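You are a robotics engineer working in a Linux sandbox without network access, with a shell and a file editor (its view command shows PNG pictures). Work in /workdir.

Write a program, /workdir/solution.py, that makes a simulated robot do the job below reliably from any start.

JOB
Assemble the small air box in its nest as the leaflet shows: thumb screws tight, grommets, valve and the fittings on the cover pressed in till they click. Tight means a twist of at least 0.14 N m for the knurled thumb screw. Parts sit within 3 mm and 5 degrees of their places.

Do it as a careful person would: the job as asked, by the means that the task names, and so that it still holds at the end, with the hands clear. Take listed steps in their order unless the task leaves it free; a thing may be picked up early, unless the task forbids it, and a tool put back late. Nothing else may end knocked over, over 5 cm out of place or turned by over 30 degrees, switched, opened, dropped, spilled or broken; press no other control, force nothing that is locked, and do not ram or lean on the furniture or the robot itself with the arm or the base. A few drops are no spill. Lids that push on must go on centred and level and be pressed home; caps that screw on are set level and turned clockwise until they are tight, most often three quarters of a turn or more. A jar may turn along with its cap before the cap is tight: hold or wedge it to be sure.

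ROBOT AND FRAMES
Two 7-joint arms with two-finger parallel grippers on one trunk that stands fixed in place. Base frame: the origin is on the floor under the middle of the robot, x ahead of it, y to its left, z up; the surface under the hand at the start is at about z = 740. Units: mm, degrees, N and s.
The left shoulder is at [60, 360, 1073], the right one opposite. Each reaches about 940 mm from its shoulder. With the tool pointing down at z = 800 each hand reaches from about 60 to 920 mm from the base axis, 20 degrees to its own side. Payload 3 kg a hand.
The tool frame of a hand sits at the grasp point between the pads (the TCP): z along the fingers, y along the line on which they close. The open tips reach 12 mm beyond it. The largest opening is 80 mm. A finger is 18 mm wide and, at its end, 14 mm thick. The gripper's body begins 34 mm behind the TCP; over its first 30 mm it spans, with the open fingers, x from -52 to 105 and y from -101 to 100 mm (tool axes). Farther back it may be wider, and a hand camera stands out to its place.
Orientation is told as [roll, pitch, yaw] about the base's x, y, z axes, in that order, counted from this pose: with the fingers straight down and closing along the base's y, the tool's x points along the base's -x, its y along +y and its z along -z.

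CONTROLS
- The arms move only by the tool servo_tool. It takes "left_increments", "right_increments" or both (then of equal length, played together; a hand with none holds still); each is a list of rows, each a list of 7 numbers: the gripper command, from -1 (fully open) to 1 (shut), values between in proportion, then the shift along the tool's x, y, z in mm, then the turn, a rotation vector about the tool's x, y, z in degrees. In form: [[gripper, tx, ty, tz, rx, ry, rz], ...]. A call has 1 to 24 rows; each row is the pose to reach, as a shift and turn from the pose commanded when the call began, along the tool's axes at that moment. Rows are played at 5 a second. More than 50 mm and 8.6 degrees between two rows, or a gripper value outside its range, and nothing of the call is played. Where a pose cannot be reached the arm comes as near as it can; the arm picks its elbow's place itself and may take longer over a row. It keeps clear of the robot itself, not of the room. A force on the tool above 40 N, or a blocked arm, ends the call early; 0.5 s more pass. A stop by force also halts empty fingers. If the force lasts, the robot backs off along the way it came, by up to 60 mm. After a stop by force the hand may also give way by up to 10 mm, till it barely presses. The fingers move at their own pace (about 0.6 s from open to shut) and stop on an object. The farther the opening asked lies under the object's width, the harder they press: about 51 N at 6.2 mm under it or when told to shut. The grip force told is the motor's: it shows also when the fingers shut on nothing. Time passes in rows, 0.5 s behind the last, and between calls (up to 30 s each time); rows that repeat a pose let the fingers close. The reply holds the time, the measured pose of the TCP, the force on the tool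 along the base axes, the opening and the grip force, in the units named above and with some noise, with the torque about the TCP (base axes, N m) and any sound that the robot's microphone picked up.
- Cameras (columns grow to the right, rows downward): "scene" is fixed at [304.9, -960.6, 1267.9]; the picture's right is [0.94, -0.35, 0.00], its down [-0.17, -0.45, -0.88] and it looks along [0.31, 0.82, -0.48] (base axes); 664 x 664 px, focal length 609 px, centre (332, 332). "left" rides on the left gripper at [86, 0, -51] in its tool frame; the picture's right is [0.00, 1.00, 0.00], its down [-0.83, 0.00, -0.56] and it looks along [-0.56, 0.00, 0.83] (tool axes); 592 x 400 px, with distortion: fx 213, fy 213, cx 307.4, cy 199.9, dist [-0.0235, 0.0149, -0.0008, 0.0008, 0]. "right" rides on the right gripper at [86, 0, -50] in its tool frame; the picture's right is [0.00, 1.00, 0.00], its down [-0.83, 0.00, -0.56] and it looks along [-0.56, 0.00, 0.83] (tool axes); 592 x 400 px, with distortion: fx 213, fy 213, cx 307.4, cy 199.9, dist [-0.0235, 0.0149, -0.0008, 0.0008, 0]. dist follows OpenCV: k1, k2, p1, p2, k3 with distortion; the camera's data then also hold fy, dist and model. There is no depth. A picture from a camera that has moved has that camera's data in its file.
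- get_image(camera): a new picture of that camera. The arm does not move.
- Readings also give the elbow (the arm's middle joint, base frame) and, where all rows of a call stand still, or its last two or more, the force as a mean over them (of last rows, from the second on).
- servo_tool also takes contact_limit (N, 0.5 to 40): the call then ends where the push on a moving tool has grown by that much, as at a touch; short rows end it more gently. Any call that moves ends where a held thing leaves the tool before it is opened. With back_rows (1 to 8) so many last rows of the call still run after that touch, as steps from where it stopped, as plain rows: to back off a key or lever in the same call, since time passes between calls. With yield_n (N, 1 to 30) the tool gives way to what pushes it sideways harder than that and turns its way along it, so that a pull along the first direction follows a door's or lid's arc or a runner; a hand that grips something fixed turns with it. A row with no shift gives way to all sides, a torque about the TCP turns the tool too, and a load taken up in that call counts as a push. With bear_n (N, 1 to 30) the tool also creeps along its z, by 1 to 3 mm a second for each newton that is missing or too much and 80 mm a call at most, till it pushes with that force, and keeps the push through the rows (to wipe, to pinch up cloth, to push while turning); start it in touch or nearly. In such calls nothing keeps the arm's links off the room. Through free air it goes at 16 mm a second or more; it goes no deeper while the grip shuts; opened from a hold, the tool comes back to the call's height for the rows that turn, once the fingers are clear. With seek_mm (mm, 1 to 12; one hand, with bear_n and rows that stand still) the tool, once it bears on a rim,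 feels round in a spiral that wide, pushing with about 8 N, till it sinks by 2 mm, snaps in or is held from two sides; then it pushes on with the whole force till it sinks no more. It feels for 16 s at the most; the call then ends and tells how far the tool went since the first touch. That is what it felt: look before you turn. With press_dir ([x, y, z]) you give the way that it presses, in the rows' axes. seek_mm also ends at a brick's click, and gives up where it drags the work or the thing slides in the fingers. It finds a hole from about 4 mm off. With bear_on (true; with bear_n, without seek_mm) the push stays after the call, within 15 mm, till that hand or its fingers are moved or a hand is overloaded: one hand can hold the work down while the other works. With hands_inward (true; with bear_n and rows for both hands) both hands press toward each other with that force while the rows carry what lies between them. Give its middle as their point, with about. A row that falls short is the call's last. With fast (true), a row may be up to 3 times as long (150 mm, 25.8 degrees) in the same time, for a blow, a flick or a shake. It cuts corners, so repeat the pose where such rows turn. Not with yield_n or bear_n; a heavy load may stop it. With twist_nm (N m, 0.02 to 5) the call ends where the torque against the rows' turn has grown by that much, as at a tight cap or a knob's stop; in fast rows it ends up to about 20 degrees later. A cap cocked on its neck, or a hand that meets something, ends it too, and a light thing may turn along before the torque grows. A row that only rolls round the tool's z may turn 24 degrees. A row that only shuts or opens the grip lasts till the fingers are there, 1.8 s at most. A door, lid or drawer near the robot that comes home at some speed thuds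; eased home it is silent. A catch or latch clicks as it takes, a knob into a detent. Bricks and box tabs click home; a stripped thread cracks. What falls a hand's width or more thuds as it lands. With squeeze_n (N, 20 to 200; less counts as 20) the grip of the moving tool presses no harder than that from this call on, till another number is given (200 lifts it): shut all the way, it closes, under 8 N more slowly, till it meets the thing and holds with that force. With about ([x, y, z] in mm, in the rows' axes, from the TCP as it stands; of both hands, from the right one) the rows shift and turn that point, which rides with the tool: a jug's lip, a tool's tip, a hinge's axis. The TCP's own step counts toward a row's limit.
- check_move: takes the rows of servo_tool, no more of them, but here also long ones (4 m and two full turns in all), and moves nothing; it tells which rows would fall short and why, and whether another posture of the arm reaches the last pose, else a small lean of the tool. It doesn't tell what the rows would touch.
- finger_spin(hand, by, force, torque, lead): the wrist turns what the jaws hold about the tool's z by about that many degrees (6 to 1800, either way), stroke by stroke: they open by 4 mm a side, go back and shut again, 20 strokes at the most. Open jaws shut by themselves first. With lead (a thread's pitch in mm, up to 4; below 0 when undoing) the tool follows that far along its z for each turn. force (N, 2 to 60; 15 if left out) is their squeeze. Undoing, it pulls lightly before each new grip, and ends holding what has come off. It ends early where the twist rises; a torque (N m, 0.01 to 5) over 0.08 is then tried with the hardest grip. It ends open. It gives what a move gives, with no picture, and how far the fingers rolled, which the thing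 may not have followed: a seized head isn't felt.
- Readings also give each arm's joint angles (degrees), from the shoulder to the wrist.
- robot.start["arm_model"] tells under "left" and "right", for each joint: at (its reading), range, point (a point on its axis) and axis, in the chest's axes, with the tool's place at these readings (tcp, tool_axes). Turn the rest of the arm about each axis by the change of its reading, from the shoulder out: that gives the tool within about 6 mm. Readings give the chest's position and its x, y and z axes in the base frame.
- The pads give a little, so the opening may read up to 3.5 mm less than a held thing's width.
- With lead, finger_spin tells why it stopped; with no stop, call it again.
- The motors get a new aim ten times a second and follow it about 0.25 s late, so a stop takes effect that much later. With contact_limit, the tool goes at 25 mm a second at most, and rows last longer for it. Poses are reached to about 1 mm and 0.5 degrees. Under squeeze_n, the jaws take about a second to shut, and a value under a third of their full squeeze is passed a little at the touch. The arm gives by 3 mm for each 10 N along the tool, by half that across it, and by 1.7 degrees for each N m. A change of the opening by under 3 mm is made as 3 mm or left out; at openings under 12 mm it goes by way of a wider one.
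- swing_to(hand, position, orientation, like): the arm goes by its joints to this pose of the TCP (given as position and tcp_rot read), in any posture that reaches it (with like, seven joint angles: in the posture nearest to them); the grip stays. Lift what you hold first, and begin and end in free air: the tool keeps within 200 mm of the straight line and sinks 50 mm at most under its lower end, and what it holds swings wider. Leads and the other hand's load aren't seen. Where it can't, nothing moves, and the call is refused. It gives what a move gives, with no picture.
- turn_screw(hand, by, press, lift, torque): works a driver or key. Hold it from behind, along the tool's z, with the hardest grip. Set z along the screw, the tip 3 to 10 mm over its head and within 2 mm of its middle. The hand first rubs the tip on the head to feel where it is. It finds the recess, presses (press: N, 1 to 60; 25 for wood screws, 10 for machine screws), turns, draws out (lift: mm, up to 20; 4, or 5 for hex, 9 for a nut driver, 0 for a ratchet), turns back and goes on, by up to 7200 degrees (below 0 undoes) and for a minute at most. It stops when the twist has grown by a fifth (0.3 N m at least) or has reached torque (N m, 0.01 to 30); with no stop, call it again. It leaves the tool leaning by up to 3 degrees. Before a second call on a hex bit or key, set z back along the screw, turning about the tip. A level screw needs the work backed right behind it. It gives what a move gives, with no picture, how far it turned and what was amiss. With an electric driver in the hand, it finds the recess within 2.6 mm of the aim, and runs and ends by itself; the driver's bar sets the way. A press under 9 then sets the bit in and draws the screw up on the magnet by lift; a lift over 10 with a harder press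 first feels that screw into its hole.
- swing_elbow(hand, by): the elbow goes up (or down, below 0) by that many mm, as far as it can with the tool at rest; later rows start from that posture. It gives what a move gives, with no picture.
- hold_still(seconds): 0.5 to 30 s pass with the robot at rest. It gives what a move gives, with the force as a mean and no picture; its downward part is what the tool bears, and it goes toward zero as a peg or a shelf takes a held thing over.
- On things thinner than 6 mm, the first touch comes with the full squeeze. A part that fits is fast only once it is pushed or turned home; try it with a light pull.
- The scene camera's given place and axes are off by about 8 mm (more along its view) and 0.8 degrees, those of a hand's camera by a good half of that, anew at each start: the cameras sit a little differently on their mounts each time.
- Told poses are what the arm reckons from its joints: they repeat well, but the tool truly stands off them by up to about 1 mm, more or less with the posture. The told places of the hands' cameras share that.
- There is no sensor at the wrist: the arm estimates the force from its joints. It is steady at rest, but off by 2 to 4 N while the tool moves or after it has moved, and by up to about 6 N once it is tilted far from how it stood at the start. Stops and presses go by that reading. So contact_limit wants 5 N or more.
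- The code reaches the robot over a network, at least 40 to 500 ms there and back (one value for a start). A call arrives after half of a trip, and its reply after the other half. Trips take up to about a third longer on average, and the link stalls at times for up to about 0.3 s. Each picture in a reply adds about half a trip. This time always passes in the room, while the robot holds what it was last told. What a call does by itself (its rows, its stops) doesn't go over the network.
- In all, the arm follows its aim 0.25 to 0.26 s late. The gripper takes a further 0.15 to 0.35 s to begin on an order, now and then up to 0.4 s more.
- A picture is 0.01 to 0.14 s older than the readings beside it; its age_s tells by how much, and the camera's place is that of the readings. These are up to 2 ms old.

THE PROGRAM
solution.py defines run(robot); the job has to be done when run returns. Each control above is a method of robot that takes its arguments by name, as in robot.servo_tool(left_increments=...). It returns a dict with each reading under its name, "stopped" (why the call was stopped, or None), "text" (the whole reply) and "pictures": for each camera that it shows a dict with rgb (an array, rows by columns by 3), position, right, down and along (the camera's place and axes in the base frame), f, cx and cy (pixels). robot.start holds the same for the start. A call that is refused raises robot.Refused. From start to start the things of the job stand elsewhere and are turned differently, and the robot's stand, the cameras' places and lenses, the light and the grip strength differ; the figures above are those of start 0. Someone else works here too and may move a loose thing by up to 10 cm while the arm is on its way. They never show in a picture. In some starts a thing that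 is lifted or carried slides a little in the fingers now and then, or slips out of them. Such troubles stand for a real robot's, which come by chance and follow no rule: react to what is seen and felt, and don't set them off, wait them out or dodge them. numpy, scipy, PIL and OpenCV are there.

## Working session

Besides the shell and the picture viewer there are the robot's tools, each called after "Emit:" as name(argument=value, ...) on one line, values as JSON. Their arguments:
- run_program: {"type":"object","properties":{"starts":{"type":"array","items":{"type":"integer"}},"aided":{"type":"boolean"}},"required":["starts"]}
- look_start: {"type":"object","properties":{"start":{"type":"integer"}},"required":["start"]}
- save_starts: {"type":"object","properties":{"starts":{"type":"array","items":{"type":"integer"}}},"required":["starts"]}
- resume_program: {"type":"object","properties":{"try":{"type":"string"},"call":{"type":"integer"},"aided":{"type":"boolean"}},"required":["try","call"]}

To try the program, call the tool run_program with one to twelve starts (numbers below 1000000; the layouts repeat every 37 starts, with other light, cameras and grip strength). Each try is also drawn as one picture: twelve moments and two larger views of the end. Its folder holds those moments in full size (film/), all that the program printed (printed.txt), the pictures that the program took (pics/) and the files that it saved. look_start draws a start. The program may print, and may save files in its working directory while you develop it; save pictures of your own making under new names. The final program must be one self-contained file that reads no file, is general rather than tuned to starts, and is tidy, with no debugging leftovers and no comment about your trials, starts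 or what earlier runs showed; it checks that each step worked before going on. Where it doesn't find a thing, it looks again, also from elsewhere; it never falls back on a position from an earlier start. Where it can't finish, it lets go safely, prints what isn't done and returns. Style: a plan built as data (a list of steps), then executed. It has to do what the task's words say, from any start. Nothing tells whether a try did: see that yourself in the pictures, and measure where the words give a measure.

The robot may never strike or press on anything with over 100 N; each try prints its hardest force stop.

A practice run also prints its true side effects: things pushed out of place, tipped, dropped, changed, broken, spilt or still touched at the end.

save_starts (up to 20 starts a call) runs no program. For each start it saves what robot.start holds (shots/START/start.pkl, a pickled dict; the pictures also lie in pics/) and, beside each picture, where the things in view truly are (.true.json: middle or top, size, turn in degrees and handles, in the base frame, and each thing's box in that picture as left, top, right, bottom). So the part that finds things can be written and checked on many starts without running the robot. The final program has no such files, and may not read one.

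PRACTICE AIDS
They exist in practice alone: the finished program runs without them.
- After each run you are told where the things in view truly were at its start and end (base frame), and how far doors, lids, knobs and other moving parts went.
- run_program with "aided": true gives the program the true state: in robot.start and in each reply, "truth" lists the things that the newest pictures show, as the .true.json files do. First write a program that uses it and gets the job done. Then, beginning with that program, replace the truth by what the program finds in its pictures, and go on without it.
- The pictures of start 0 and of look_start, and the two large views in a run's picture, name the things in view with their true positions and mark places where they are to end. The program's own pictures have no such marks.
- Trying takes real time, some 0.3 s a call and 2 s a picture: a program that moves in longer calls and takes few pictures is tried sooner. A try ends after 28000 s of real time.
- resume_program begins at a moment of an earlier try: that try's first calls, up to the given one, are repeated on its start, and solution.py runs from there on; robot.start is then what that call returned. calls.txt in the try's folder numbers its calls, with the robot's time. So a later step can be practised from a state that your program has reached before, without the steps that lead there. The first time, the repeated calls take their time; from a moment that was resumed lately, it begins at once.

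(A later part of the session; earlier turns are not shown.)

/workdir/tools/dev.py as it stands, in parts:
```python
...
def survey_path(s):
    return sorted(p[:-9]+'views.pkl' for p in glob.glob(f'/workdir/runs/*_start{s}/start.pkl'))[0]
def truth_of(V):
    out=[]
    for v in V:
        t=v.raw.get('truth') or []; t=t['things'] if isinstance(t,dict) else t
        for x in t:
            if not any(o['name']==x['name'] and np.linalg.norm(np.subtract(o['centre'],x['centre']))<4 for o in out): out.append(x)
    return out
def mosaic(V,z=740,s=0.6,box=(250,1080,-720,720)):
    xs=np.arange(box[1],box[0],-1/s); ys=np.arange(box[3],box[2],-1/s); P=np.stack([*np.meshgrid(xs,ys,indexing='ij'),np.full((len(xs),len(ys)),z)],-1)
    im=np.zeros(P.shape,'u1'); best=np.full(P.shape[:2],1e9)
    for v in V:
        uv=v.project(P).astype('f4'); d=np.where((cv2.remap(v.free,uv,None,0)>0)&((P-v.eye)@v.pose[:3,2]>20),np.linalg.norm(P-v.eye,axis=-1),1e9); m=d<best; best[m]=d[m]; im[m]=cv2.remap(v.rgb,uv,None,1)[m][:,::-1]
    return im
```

View /workdir/v/a.png

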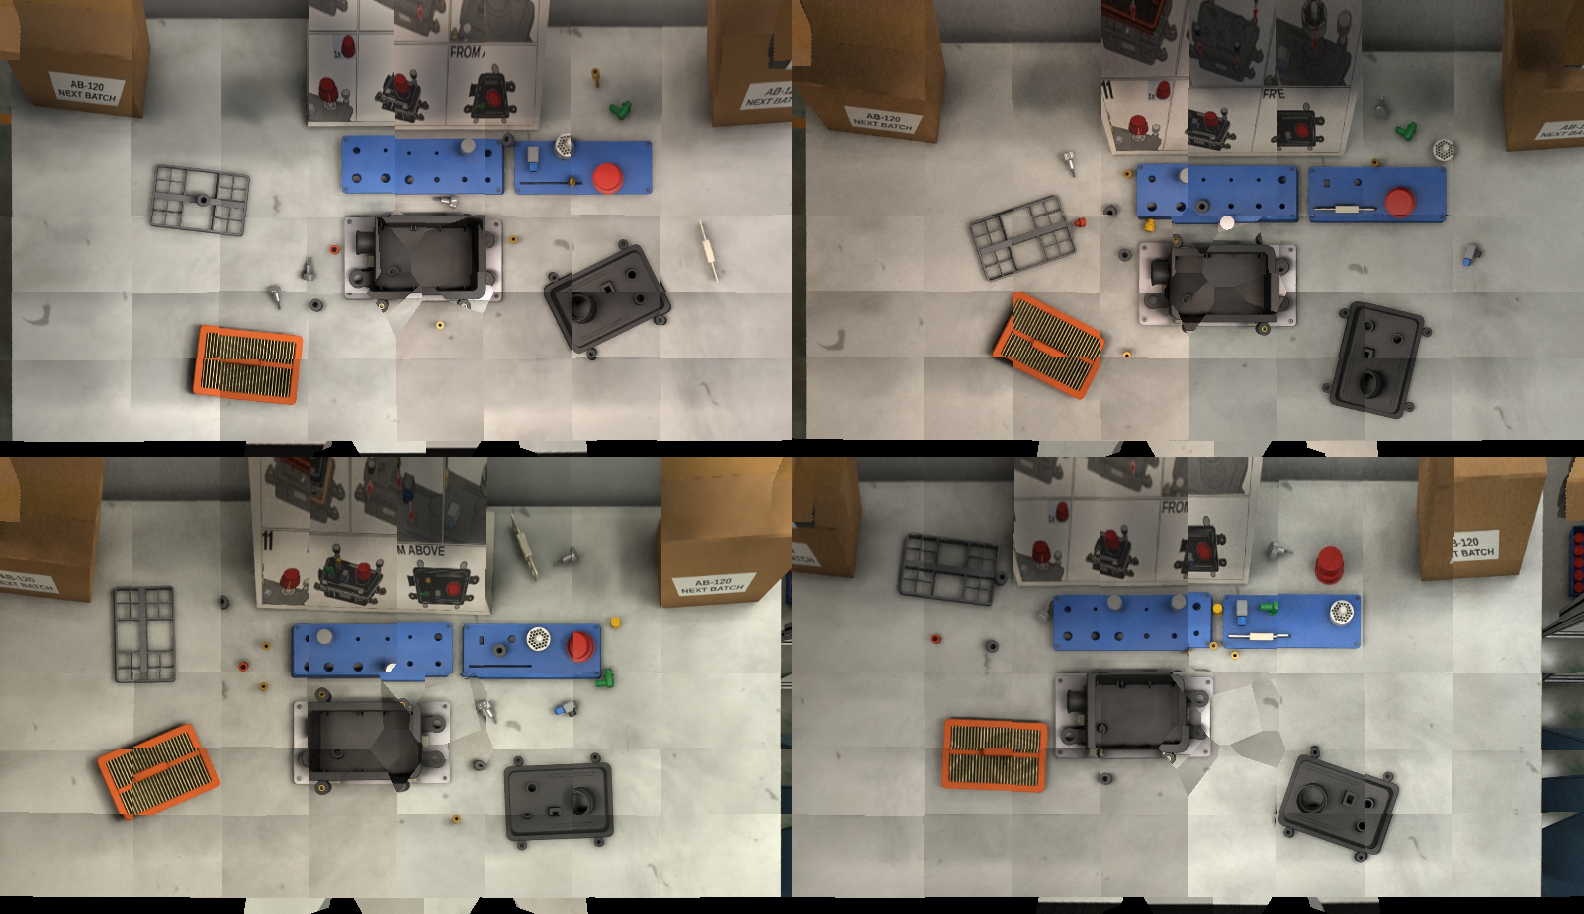

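Emit:
run_program(starts=[4,5,6,7,8,9,10,11,12,13,14,15], aided=true)

```text
start 4: the program ran to its end; ended at 120 s after 85 calls; force stops 0; side effects: none; picture: runs/019_start4/film.png
truly, at the start (base frame, mm): water baffle middle [697.0, -182.0, 753.0], turned 0.0 degrees; support grid middle [681.0, 481.0, 744.0], turned 43.0 degrees; small filter element middle [476.0, 320.0, 758.0], turned 80.0 degrees; small air box cover middle [513.0, -261.0, 769.0], turned -80.0 degrees; brass bush middle [424.0, -51.0, 752.0], turned -76.0 degrees; brass bush middle [702.0, -22.0, 755.0], turned -90.0 degrees; brass bush middle [670.0, -45.0, 752.0], turned 104.0 degrees; flow straightener middle [809.0, -207.0, 753.0], turned -42.0 degrees; mounting grommet middle [666.0, 395.0, 758.0], turned -53.0 degrees; mounting grommet middle [613.0, 334.0, 749.0], turned -92.0 degrees; mounting grommet middle [567.0, 429.0, 749.0], turned -21.0 degrees; knurled thumb screw middle [679.0, 272.0, 748.0], turned 43.0 degrees; knurled thumb screw middle [743.0, 326.0, 748.0], turned 71.0 degrees; knurled thumb screw middle [628.0, -275.0, 748.0], turned 27.0 degrees; knurled thumb screw middle [690.0, 220.0, 751.0], turned 130.0 degrees; drain valve middle [643.0, 421.0, 748.0], turned 40.0 degrees
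truly, at the end (base frame, mm): water baffle middle [697.0, -182.0, 753.0], turned 0.0 degrees; support grid middle [681.0, 481.0, 744.0], turned 43.0 degrees; small filter element middle [476.0, 320.0, 758.0], turned 80.0 degrees; small air box cover middle [513.0, -261.0, 769.0], turned -80.0 degrees; brass bush middle [424.0, -51.0, 752.0], turned -76.0 degrees; brass bush middle [702.0, -22.0, 755.0], turned -90.0 degrees; brass bush middle [670.0, -45.0, 752.0], turned 104.0 degrees; flow straightener middle [809.0, -207.0, 753.0], turned -42.0 degrees; mounting grommet middle [666.0, 395.0, 758.0], turned -53.0 degrees; mounting grommet middle [613.0, 334.0, 749.0], turned -92.0 degrees; mounting grommet middle [567.0, 429.0, 749.0], turned -21.0 degrees; knurled thumb screw middle [679.0, 272.0, 748.0], turned 43.0 degrees; knurled thumb screw middle [743.0, 326.0, 748.0], turned 71.0 degrees; knurled thumb screw middle [628.0, -275.0, 748.0], turned 27.0 degrees; knurled thumb screw middle [690.0, 220.0, 751.0], turned 130.0 degrees; drain valve middle [643.0, 421.0, 748.0], turned 40.0 degrees

start 5: the program ran to its end; ended at 109 s after 85 calls; force stops 0; side effects: none; picture: runs/019_start5/film.png
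truly, at the start (base frame, mm): water baffle middle [925.0, -331.0, 751.0], turned -1.0 degrees; support grid middle [733.0, 405.0, 744.0], turned -161.0 degrees; small filter element middle [542.0, 282.0, 758.0], turned 89.0 degrees; small air box cover middle [474.0, -317.0, 769.0], turned -138.0 degrees; brass bush middle [717.0, 249.0, 752.0], turned 27.0 degrees; brass bush middle [592.0, -158.0, 752.0], turned 129.0 degrees; brass bush middle [676.0, -161.0, 752.0], turned 112.0 degrees; flow straightener middle [781.0, -320.0, 766.0], turned -90.0 degrees; mounting grommet middle [750.0, 381.0, 749.0], turned 124.0 degrees; mounting grommet middle [728.0, 297.0, 749.0], turned -116.0 degrees; mounting grommet middle [804.0, -157.0, 752.0], turned 7.0 degrees; knurled thumb screw middle [678.0, 173.0, 748.0], turned -66.0 degrees; knurled thumb screw middle [655.0, -212.0, 748.0], turned 63.0 degrees; knurled thumb screw middle [798.0, -24.0, 765.0], turned -90.0 degrees; knurled thumb screw middle [836.0, -230.0, 748.0], turned 57.0 degrees; drain valve middle [718.0, 317.0, 752.0], turned -165.0 degrees
truly, at the end (base frame, mm): water baffle middle [925.0, -331.0, 751.0], turned -1.0 degrees; support grid middle [733.0, 405.0, 744.0], turned -161.0 degrees; small filter element middle [542.0, 282.0, 758.0], turned 89.0 degrees; small air box cover middle [474.0, -317.0, 769.0], turned -138.0 degrees; brass bush middle [717.0, 249.0, 752.0], turned 27.0 degrees; brass bush middle [592.0, -158.0, 752.0], turned 129.0 degrees; brass bush middle [676.0, -161.0, 752.0], turned 112.0 degrees; flow straightener middle [781.0, -320.0, 766.0], turned -90.0 degrees; mounting grommet middle [750.0, 381.0, 749.0], turned 124.0 degrees; mounting grommet middle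 [728.0, 297.0, 749.0], turned -116.0 degrees; mounting grommet middle [804.0, -157.0, 752.0], turned 7.0 degrees; knurled thumb screw middle [678.0, 173.0, 748.0], turned -66.0 degrees; knurled thumb screw middle [655.0, -212.0, 748.0], turned 63.0 degrees; knurled thumb screw middle [798.0, -24.0, 765.0], turned -90.0 degrees; knurled thumb screw middle [836.0, -230.0, 748.0], turned 57.0 degrees; drain valve middle [718.0, 317.0, 752.0], turned -165.0 degrees

start 6: the program ran to its end; ended at 98 s after 85 calls; force stops 0; side effects: none; picture: runs/019_start6/film.png
truly, at the start (base frame, mm): water baffle middle [854.0, -291.0, 751.0], turned 51.0 degrees; support grid middle [746.0, 419.0, 744.0], turned 9.0 degrees; small filter element middle [428.0, 309.0, 758.0], turned -46.0 degrees; small air box cover middle [512.0, -270.0, 769.0], turned -7.0 degrees; brass bush middle [622.0, 260.0, 752.0], turned -2.0 degrees; brass bush middle [702.0, -22.0, 755.0], turned -90.0 degrees; brass bush middle [692.0, -100.0, 755.0], turned 63.0 degrees; flow straightener middle [731.0, -299.0, 766.0], turned -131.0 degrees; mounting grommet middle [751.0, 323.0, 749.0], turned 75.0 degrees; mounting grommet middle [768.0, 234.0, 749.0], turned 28.0 degrees; mounting grommet middle [702.0, 74.0, 760.0], turned -90.0 degrees; knurled thumb screw middle [748.0, 122.0, 765.0], turned -90.0 degrees; knurled thumb screw middle [826.0, -192.0, 748.0], turned 81.0 degrees; knurled thumb screw middle [856.0, 304.0, 751.0], turned -88.0 degrees; knurled thumb screw middle [673.0, 33.0, 765.0], turned -171.0 degrees; drain valve middle [563.0, 206.0, 749.0], turned 17.0 degrees
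truly, at the end (base frame, mm): water baffle middle [854.0, -291.0, 751.0], turned 51.0 degrees; support grid middle [746.0, 419.0, 744.0], turned 9.0 degrees; small filter element middle [428.0, 309.0, 758.0], turned -46.0 degrees; small air box cover middle [512.0, -270.0, 769.0], turned -7.0 degrees; brass bush middle [622.0, 260.0, 752.0], turned -2.0 degrees; brass bush middle [702.0, -22.0, 755.0], turned -90.0 degrees; brass bush middle [692.0, -100.0, 755.0], turned 63.0 degrees; flow straightener middle [731.0, -299.0, 766.0], turned -131.0 degrees; mounting grommet middle [751.0, 323.0, 749.0], turned 75.0 degrees; mounting grommet middle [768.0, 234.0, 749.0], turned 28.0 degrees; mounting grommet middle [702.0, 74.0, 760.0], turned -90.0 degrees; knurled thumb screw middle [748.0, 122.0, 765.0], turned -90.0 degrees; knurled thumb screw middle [826.0, -192.0, 748.0], turned 81.0 degrees; knurled thumb screw middle [856.0, 304.0, 751.0], turned -88.0 degrees; knurled thumb screw middle [673.0, 33.0, 765.0], turned -171.0 degrees; drain valve middle [563.0, 206.0, 749.0], turned 17.0 degrees

start 7: the program ran to its end; ended at 95 s after 85 calls; force stops 0; side effects: none; picture: runs/019_start7/film.png
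truly, at the start (base frame, mm): water baffle middle [674.0, -508.0, 751.0], turned -111.0 degrees; support grid middle [700.0, 287.0, 744.0], turned 173.0 degrees; small filter element middle [484.0, 311.0, 758.0], turned 71.0 degrees; small air box cover middle [465.0, -351.0, 769.0], turned -76.0 degrees; brass bush middle [403.0, -65.0, 752.0], turned -28.0 degrees; brass bush middle [873.0, -359.0, 752.0], turned 104.0 degrees; brass bush middle [796.0, -287.0, 752.0], turned 17.0 degrees; flow straightener middle [665.0, -304.0, 761.0], turned -99.0 degrees; mounting grommet middle [681.0, 260.0, 750.0], turned 58.0 degrees; mounting grommet middle [643.0, 116.0, 749.0], turned 6.0 degrees; knurled thumb screw middle [743.0, 106.0, 751.0], turned -15.0 degrees; knurled thumb screw middle [557.0, 153.0, 751.0], turned 44.0 degrees; knurled thumb screw middle [748.0, -74.0, 765.0], turned -90.0 degrees; knurled thumb screw middle [844.0, -288.0, 751.0], turned -106.0 degrees; drain valve middle [703.0, -204.0, 748.0], turned 118.0 degrees; blanking bung middle [711.0, -384.0, 763.0], turned 67.0 degrees
truly, at the end (base frame, mm): water baffle middle [674.0, -508.0, 751.0], turned -111.0 degrees; support grid middle [700.0, 287.0, 744.0], turned 173.0 degrees; small filter element middle [484.0, 311.0, 758.0], turned 71.0 degrees; small air box cover middle [465.0, -351.0, 769.0], turned -76.0 degrees; brass bush middle [403.0, -65.0, 752.0], turned -28.0 degrees; brass bush middle [873.0, -359.0, 752.0], turned 104.0 degrees; flow straightener middle [665.0, -304.0, 761.0], turned -99.0 degrees; mounting grommet middle [645.0, -4.0, 753.0], turned -61.0 degrees; mounting grommet middle [681.0, 260.0, 750.0], turned 58.0 degrees; mounting grommet middle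 [643.0, 116.0, 749.0], turned 6.0 degrees; knurled thumb screw middle [743.0, 106.0, 751.0], turned -15.0 degrees; knurled thumb screw middle [557.0, 153.0, 751.0], turned 44.0 degrees; knurled thumb screw middle [748.0, -74.0, 765.0], turned -90.0 degrees; knurled thumb screw middle [844.0, -288.0, 751.0], turned -106.0 degrees; drain valve middle [703.0, -204.0, 748.0], turned 118.0 degrees; blanking bung middle [711.0, -384.0, 763.0], turned 67.0 degrees

start 8: the program ran to its end; ended at 101 s after 85 calls; force stops 0; side effects: none; picture: runs/019_start8/film.png
truly, at the start (base frame, mm): water baffle middle [697.0, -132.0, 753.0], turned 0.0 degrees; support grid middle [753.0, 471.0, 744.0], turned 159.0 degrees; small filter element middle [421.0, 408.0, 758.0], turned -167.0 degrees; small air box cover middle [511.0, -273.0, 769.0], turned 144.0 degrees; brass bush middle [702.0, 76.0, 755.0], turned -90.0 degrees; brass bush middle [435.0, -39.0, 752.0], turned 5.0 degrees; brass bush middle [669.0, 4.0, 752.0], turned -57.0 degrees; flow straightener middle [749.0, -152.0, 766.0], turned -81.0 degrees; mounting grommet middle [652.0, 443.0, 749.0], turned 108.0 degrees; mounting grommet middle [515.0, 266.0, 749.0], turned -65.0 degrees; mounting grommet middle [678.0, 265.0, 749.0], turned -89.0 degrees; knurled thumb screw middle [748.0, 172.0, 765.0], turned -90.0 degrees; knurled thumb screw middle [615.0, 281.0, 748.0], turned 139.0 degrees; knurled thumb screw middle [556.0, -87.0, 748.0], turned 70.0 degrees; knurled thumb screw middle [738.0, -64.0, 759.0], turned -85.0 degrees; drain valve middle [781.0, 420.0, 748.0], turned -111.0 degrees
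truly, at the end (base frame, mm): water baffle middle [697.0, -132.0, 753.0], turned 0.0 degrees; support grid middle [753.0, 471.0, 744.0], turned 159.0 degrees; small filter element middle [421.0, 408.0, 758.0], turned -167.0 degrees; small air box cover middle [511.0, -273.0, 769.0], turned 144.0 degrees; brass bush middle [702.0, 76.0, 755.0], turned -90.0 degrees; brass bush middle [435.0, -39.0, 752.0], turned 5.0 degrees; brass bush middle [669.0, 4.0, 752.0], turned -57.0 degrees; flow straightener middle [749.0, -152.0, 766.0], turned -81.0 degrees; mounting grommet middle [515.0, 266.0, 749.0], turned -65.0 degrees; mounting grommet middle [678.0, 265.0, 749.0], turned -89.0 degrees; knurled thumb screw middle [748.0, 172.0, 765.0], turned -90.0 degrees; knurled thumb screw middle [615.0, 281.0, 748.0], turned 139.0 degrees; knurled thumb screw middle [556.0, -87.0, 748.0], turned 70.0 degrees; knurled thumb screw middle [738.0, -64.0, 759.0], turned -85.0 degrees; blanking bung middle [628.0, -103.0, 750.0], turned 60.0 degrees; air temperature sensor middle [810.0, -160.0, 749.0], turned -158.0 degrees

start 9: the program ran to its end; ended at 95 s after 85 calls; force stops 0; side effects: none; picture: runs/019_start9/film.png
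truly, at the start (base frame, mm): water baffle middle [697.0, -282.0, 753.0], turned 0.0 degrees; support grid middle [629.0, 250.0, 744.0], turned -81.0 degrees; small filter element middle [440.0, 217.0, 758.0], turned -72.0 degrees; small air box cover middle [428.0, -382.0, 769.0], turned -165.0 degrees; brass bush middle [739.0, 165.0, 752.0], turned 130.0 degrees; brass bush middle [787.0, 51.0, 746.0], turned 65.0 degrees; brass bush middle [702.0, -170.0, 755.0], turned -90.0 degrees; flow straightener middle [758.0, -297.0, 766.0], turned -105.0 degrees; mounting grommet middle [634.0, 298.0, 749.0], turned 29.0 degrees; mounting grommet middle [720.0, 268.0, 749.0], turned -129.0 degrees; mounting grommet middle [731.0, 214.0, 749.0], turned 151.0 degrees; knurled thumb screw middle [748.0, 22.0, 765.0], turned -90.0 degrees; knurled thumb screw middle [748.0, -26.0, 765.0], turned -90.0 degrees; knurled thumb screw middle [645.0, 125.0, 748.0], turned 142.0 degrees; knurled thumb screw middle [668.0, -228.0, 751.0], turned 71.0 degrees; drain valve middle [598.0, 244.0, 748.0], turned -82.0 degrees
truly, at the end (base frame, mm): water baffle middle [697.0, -282.0, 753.0], turned 0.0 degrees; support grid middle [629.0, 250.0, 744.0], turned -81.0 degrees; small filter element middle [440.0, 217.0, 758.0], turned -72.0 degrees; small air box cover middle [428.0, -382.0, 769.0], turned -165.0 degrees; brass bush middle [739.0, 165.0, 752.0], turned 130.0 degrees; brass bush middle [787.0, 51.0, 746.0], turned 65.0 degrees; brass bush middle [702.0, -170.0, 755.0], turned -90.0 degrees; flow straightener middle [758.0, -297.0, 766.0], turned -105.0 degrees; mounting grommet middle [634.0, 298.0, 749.0], turned 29.0 degrees; mounting grommet middle [720.0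, 268.0, 749.0], turned -129.0 degrees; mounting grommet middle [731.0, 214.0, 749.0], turned 151.0 degrees; knurled thumb screw middle [748.0, 22.0, 765.0], turned -90.0 degrees; knurled thumb screw middle [748.0, -26.0, 765.0], turned -90.0 degrees; knurled thumb screw middle [645.0, 125.0, 748.0], turned 142.0 degrees; knurled thumb screw middle [668.0, -228.0, 751.0], turned 71.0 degrees; drain valve middle [598.0, 244.0, 748.0], turned -82.0 degrees

start 10: the program ran to its end; ended at 108 s after 85 calls; force stops 0; side effects: none; picture: runs/019_start10/film.png
truly, at the start (base frame, mm): water baffle middle [697.0, -182.0, 753.0], turned 0.0 degrees; support grid middle [791.0, 372.0, 744.0], turned 100.0 degrees; small filter element middle [513.0, 423.0, 758.0], turned 92.0 degrees; small air box cover middle [512.0, -326.0, 769.0], turned -170.0 degrees; brass bush middle [543.0, -112.0, 752.0], turned -99.0 degrees; brass bush middle [780.0, -158.0, 752.0], turned 107.0 degrees; brass bush middle [580.0, -107.0, 752.0], turned 59.0 degrees; flow straightener middle [830.0, -277.0, 753.0], turned 128.0 degrees; mounting grommet middle [588.0, 244.0, 749.0], turned -10.0 degrees; mounting grommet middle [818.0, 331.0, 749.0], turned -57.0 degrees; mounting grommet middle [750.0, 240.0, 749.0], turned -144.0 degrees; knurled thumb screw middle [663.0, 234.0, 748.0], turned -84.0 degrees; knurled thumb screw middle [698.0, 122.0, 765.0], turned -166.0 degrees; knurled thumb screw middle [803.0, -224.0, 748.0], turned 15.0 degrees; knurled thumb screw middle [512.0, 225.0, 751.0], turned -103.0 degrees; drain valve middle [657.0, 313.0, 749.0], turned -12.0 degrees
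truly, at the end (base frame, mm): water baffle middle [697.0, -182.0, 753.0], turned 0.0 degrees; support grid middle [791.0, 372.0, 744.0], turned 100.0 degrees; small filter element middle [513.0, 423.0, 758.0], turned 92.0 degrees; small air box cover middle [512.0, -326.0, 769.0], turned -170.0 degrees; brass bush middle [543.0, -112.0, 752.0], turned -99.0 degrees; brass bush middle [780.0, -158.0, 752.0], turned 107.0 degrees; brass bush middle [580.0, -107.0, 752.0], turned 59.0 degrees; flow straightener middle [830.0, -277.0, 753.0], turned 128.0 degrees; mounting grommet middle [588.0, 244.0, 749.0], turned -10.0 degrees; mounting grommet middle [818.0, 331.0, 749.0], turned -57.0 degrees; mounting grommet middle [750.0, 240.0, 749.0], turned -144.0 degrees; knurled thumb screw middle [663.0, 234.0, 748.0], turned -84.0 degrees; knurled thumb screw middle [698.0, 122.0, 765.0], turned -166.0 degrees; knurled thumb screw middle [803.0, -224.0, 748.0], turned 15.0 degrees; knurled thumb screw middle [512.0, 225.0, 751.0], turned -103.0 degrees; blanking bung middle [728.0, -105.0, 750.0], turned 8.0 degrees

start 11: the program ran to its end; ended at 96 s after 85 calls; force stops 0; side effects: none; picture: runs/019_start11/film.png
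truly, at the start (base frame, mm): water baffle middle [747.0, -232.0, 753.0], turned 0.0 degrees; support grid middle [824.0, 353.0, 744.0], turned -25.0 degrees; small filter element middle [553.0, 304.0, 758.0], turned -84.0 degrees; small air box cover middle [440.0, -302.0, 769.0], turned -111.0 degrees; brass bush middle [650.0, 247.0, 752.0], turned -123.0 degrees; brass bush middle [621.0, -382.0, 752.0], turned 121.0 degrees; brass bush middle [624.0, -301.0, 752.0], turned 105.0 degrees; flow straightener middle [772.0, -445.0, 753.0], turned 134.0 degrees; mounting grommet middle [691.0, 228.0, 749.0], turned 55.0 degrees; mounting grommet middle [752.0, 355.0, 749.0], turned 87.0 degrees; mounting grommet middle [830.0, 328.0, 750.0], turned 32.0 degrees; knurled thumb screw middle [750.0, -24.0, 765.0], turned -142.0 degrees; knurled thumb screw middle [717.0, 124.0, 748.0], turned -81.0 degrees; knurled thumb screw middle [797.0, -122.0, 763.0], turned 21.0 degrees; knurled thumb screw middle [701.0, -242.0, 751.0], turned 54.0 degrees; drain valve middle [789.0, 212.0, 749.0], turned 160.0 degrees
truly, at the end (base frame, mm): water baffle middle [747.0, -232.0, 753.0], turned 0.0 degrees; support grid middle [824.0, 353.0, 744.0], turned -25.0 degrees; small filter element middle [553.0, 304.0, 758.0], turned -84.0 degrees; small air box cover middle [440.0, -302.0, 769.0], turned -111.0 degrees; brass bush middle [650.0, 247.0, 752.0], turned -123.0 degrees; brass bush middle [621.0, -382.0, 752.0], turned 121.0 degrees; brass bush middle [624.0, -301.0, 752.0], turned 105.0 degrees; flow straightener middle [772.0, -445.0, 753.0], turned 134.0 degrees; mounting grommet middle [691.0, 228.0, 749.0], turned 55.0 degrees; mounting grommet middle [752.0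, 355.0, 749.0], turned 87.0 degrees; mounting grommet middle [830.0, 328.0, 750.0], turned 32.0 degrees; knurled thumb screw middle [750.0, -24.0, 765.0], turned -142.0 degrees; knurled thumb screw middle [717.0, 124.0, 748.0], turned -81.0 degrees; knurled thumb screw middle [797.0, -122.0, 763.0], turned 21.0 degrees; knurled thumb screw middle [701.0, -242.0, 751.0], turned 54.0 degrees; drain valve middle [789.0, 212.0, 749.0], turned 160.0 degrees

start 12: the program ran to its end; ended at 105 s after 85 calls; force stops 0; side effects: none; picture: runs/019_start12/film.png
truly, at the start (base frame, mm): water baffle middle [658.0, -430.0, 751.0], turned 113.0 degrees; support grid middle [770.0, 460.0, 744.0], turned 173.0 degrees; small filter element middle [510.0, 433.0, 758.0], turned 119.0 degrees; small air box cover middle [474.0, -189.0, 769.0], turned 92.0 degrees; brass bush middle [670.0, 201.0, 752.0], turned -94.0 degrees; brass bush middle [672.0, 21.0, 755.0], turned -2.0 degrees; brass bush middle [773.0, -56.0, 752.0], turned 48.0 degrees; flow straightener middle [820.0, -175.0, 753.0], turned 21.0 degrees; mounting grommet middle [475.0, 270.0, 749.0], turned -52.0 degrees; mounting grommet middle [680.0, 362.0, 749.0], turned -70.0 degrees; mounting grommet middle [729.0, -238.0, 762.0], turned -76.0 degrees; knurled thumb screw middle [745.0, 260.0, 748.0], turned 21.0 degrees; knurled thumb screw middle [747.0, 307.0, 748.0], turned -140.0 degrees; knurled thumb screw middle [805.0, -240.0, 748.0], turned -22.0 degrees; knurled thumb screw middle [744.0, -159.0, 764.0], turned -163.0 degrees; drain valve middle [669.0, 286.0, 749.0], turned -118.0 degrees
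truly, at the end (base frame, mm): water baffle middle [658.0, -430.0, 751.0], turned 113.0 degrees; small filter element middle [510.0, 433.0, 758.0], turned 119.0 degrees; small air box cover middle [474.0, -189.0, 769.0], turned 92.0 degrees; brass bush middle [670.0, 201.0, 752.0], turned -94.0 degrees; brass bush middle [672.0, 21.0, 755.0], turned -2.0 degrees; brass bush middle [773.0, -56.0, 752.0], turned 48.0 degrees; flow straightener middle [820.0, -175.0, 753.0], turned 21.0 degrees; mounting grommet middle [475.0, 270.0, 749.0], turned -52.0 degrees; mounting grommet middle [729.0, -238.0, 762.0], turned -76.0 degrees; knurled thumb screw middle [805.0, -240.0, 748.0], turned -22.0 degrees; knurled thumb screw middle [744.0, -159.0, 764.0], turned -163.0 degrees; blanking bung middle [689.0, -54.0, 750.0], turned -174.0 degrees; air temperature sensor middle [736.0, -98.0, 755.0], turned -90.0 degrees; breather elbow middle [566.0, -365.0, 748.0], turned 148.0 degrees; outlet dust cap middle [708.0, -299.0, 767.0], turned -4.0 degrees

start 13: the program ran to its end; ended at 122 s after 85 calls; force stops 0; side effects: none; picture: runs/019_start13/film.png
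truly, at the start (base frame, mm): water baffle middle [673.0, -127.0, 751.0], turned -179.0 degrees; support grid middle [709.0, 444.0, 744.0], turned -160.0 degrees; small filter element middle [439.0, 466.0, 758.0], turned -87.0 degrees; small air box cover middle [503.0, -227.0, 769.0], turned 113.0 degrees; brass bush middle [519.0, 263.0, 752.0], turned -124.0 degrees; brass bush middle [864.0, -177.0, 752.0], turned 144.0 degrees; brass bush middle [398.0, -2.0, 752.0], turned -139.0 degrees; flow straightener middle [833.0, -274.0, 753.0], turned -15.0 degrees; mounting grommet middle [608.0, 262.0, 749.0], turned -48.0 degrees; mounting grommet middle [476.0, 318.0, 749.0], turned -179.0 degrees; mounting grommet middle [702.0, 124.0, 760.0], turned -90.0 degrees; knurled thumb screw middle [756.0, 256.0, 748.0], turned -132.0 degrees; knurled thumb screw middle [748.0, 124.0, 765.0], turned -90.0 degrees; knurled thumb screw middle [748.0, 76.0, 765.0], turned -90.0 degrees; knurled thumb screw middle [748.0, 28.0, 765.0], turned -90.0 degrees; drain valve middle [681.0, 254.0, 749.0], turned -13.0 degrees
truly, at the end (base frame, mm): water baffle middle [673.0, -127.0, 751.0], turned -179.0 degrees; support grid middle [709.0, 444.0, 744.0], turned -160.0 degrees; small filter element middle [439.0, 466.0, 758.0], turned -87.0 degrees; small air box cover middle [503.0, -227.0, 769.0], turned 113.0 degrees; brass bush middle [519.0, 263.0, 752.0], turned -124.0 degrees; brass bush middle [864.0, -177.0, 752.0], turned 144.0 degrees; brass bush middle [398.0, -2.0, 752.0], turned -139.0 degrees; flow straightener middle [833.0, -274.0, 753.0], turned -15.0 degrees; mounting grommet middle [608.0, 262.0, 749.0], turned -48.0 degrees; mounting grommet middle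 [476.0, 318.0, 749.0], turned -179.0 degrees; mounting grommet middle [702.0, 124.0, 760.0], turned -90.0 degrees; knurled thumb screw middle [756.0, 256.0, 748.0], turned -132.0 degrees; knurled thumb screw middle [748.0, 124.0, 765.0], turned -90.0 degrees; knurled thumb screw middle [748.0, 76.0, 765.0], turned -90.0 degrees; knurled thumb screw middle [748.0, 28.0, 765.0], turned -90.0 degrees; drain valve middle [681.0, 254.0, 749.0], turned -13.0 degrees

start 14: the program ran to its end; ended at 109 s after 85 calls; force stops 0; side effects: none; picture: runs/019_start14/film.png
truly, at the start (base frame, mm): water baffle middle [697.0, -282.0, 753.0], turned 0.0 degrees; support grid middle [753.0, 300.0, 744.0], turned -148.0 degrees; small filter element middle [448.0, 249.0, 758.0], turned 4.0 degrees; small air box cover middle [503.0, -379.0, 769.0], turned 91.0 degrees; brass bush middle [610.0, 130.0, 752.0], turned 54.0 degrees; brass bush middle [702.0, -122.0, 755.0], turned -90.0 degrees; brass bush middle [672.0, -172.0, 755.0], turned -29.0 degrees; flow straightener middle [729.0, -392.0, 766.0], turned 101.0 degrees; mounting grommet middle [800.0, 219.0, 749.0], turned -168.0 degrees; mounting grommet middle [688.0, 173.0, 749.0], turned 42.0 degrees; mounting grommet middle [549.0, 114.0, 749.0], turned 54.0 degrees; knurled thumb screw middle [673.0, -10.0, 765.0], turned -37.0 degrees; knurled thumb screw middle [819.0, 180.0, 748.0], turned 2.0 degrees; knurled thumb screw middle [559.0, -235.0, 751.0], turned 171.0 degrees; knurled thumb screw middle [748.0, -122.0, 765.0], turned -90.0 degrees; drain valve middle [693.0, 117.0, 749.0], turned 52.0 degrees
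truly, at the end (base frame, mm): water baffle middle [697.0, -282.0, 753.0], turned 0.0 degrees; support grid middle [753.0, 300.0, 744.0], turned -148.0 degrees; small filter element middle [448.0, 249.0, 758.0], turned 4.0 degrees; small air box cover middle [503.0, -379.0, 769.0], turned 91.0 degrees; brass bush middle [610.0, 130.0, 752.0], turned 54.0 degrees; brass bush middle [702.0, -122.0, 755.0], turned -90.0 degrees; brass bush middle [672.0, -172.0, 755.0], turned -29.0 degrees; flow straightener middle [729.0, -392.0, 766.0], turned 101.0 degrees; mounting grommet middle [800.0, 219.0, 749.0], turned -168.0 degrees; mounting grommet middle [688.0, 173.0, 749.0], turned 42.0 degrees; mounting grommet middle [549.0, 114.0, 749.0], turned 54.0 degrees; knurled thumb screw middle [673.0, -10.0, 765.0], turned -37.0 degrees; knurled thumb screw middle [819.0, 180.0, 748.0], turned 2.0 degrees; knurled thumb screw middle [559.0, -235.0, 751.0], turned 171.0 degrees; knurled thumb screw middle [748.0, -122.0, 765.0], turned -90.0 degrees; drain valve middle [693.0, 117.0, 749.0], turned 52.0 degrees

start 15: the program ran to its end; ended at 129 s after 85 calls; force stops 0; side effects: none; picture: runs/019_start15/film.png
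truly, at the start (base frame, mm): water baffle middle [697.0, -182.0, 753.0], turned 0.0 degrees; support grid middle [748.0, 387.0, 744.0], turned -76.0 degrees; small filter element middle [374.0, 254.0, 758.0], turned 77.0 degrees; small air box cover middle [447.0, -257.0, 769.0], turned 22.0 degrees; brass bush middle [780.0, -249.0, 752.0], turned -45.0 degrees; brass bush middle [590.0, 267.0, 752.0], turned 6.0 degrees; brass bush middle [695.0, -405.0, 752.0], turned 130.0 degrees; flow straightener middle [648.0, -149.0, 753.0], turned -104.0 degrees; mounting grommet middle [760.0, 322.0, 758.0], turned -25.0 degrees; mounting grommet middle [738.0, 223.0, 749.0], turned -58.0 degrees; mounting grommet middle [715.0, 301.0, 758.0], turned -87.0 degrees; knurled thumb screw middle [736.0, -118.0, 764.0], turned -48.0 degrees; knurled thumb screw middle [621.0, 365.0, 748.0], turned -51.0 degrees; knurled thumb screw middle [858.0, -287.0, 748.0], turned 9.0 degrees; knurled thumb screw middle [748.0, -22.0, 765.0], turned -90.0 degrees; drain valve middle [797.0, 352.0, 748.0], turned -172.0 degrees
truly, at the end (base frame, mm): water baffle middle [697.0, -182.0, 753.0], turned 0.0 degrees; support grid middle [748.0, 387.0, 744.0], turned -76.0 degrees; small filter element middle [374.0, 254.0, 758.0], turned 77.0 degrees; small air box cover middle [447.0, -257.0, 769.0], turned 22.0 degrees; brass bush middle [590.0, 267.0, 752.0], turned 6.0 degrees; brass bush middle [695.0, -405.0, 752.0], turned 130.0 degrees; flow straightener middle [648.0, -149.0, 753.0], turned -104.0 degrees; mounting grommet middle [760.0, 322.0, 758.0], turned -25.0 degrees; knurled thumb screw middle [736.0, -118.0, 764.0], turned -48.0 degrees; knurled thumb screw middle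 [858.0, -287.0, 748.0], turned 9.0 degrees; knurled thumb screw middle [748.0, -22.0, 765.0], turned -90.0 degrees; drain valve middle [797.0, 352.0, 748.0], turned -172.0 degrees; blanking bung middle [647.0, -344.0, 750.0], turned -61.0 degrees; air temperature sensor middle [736.0, -149.0, 755.0], turned -85.0 degrees; breather elbow middle [561.0, -414.0, 748.0], turned -10.0 degrees; outlet dust cap middle [768.0, -408.0, 754.0], turned -31.0 degrees
```

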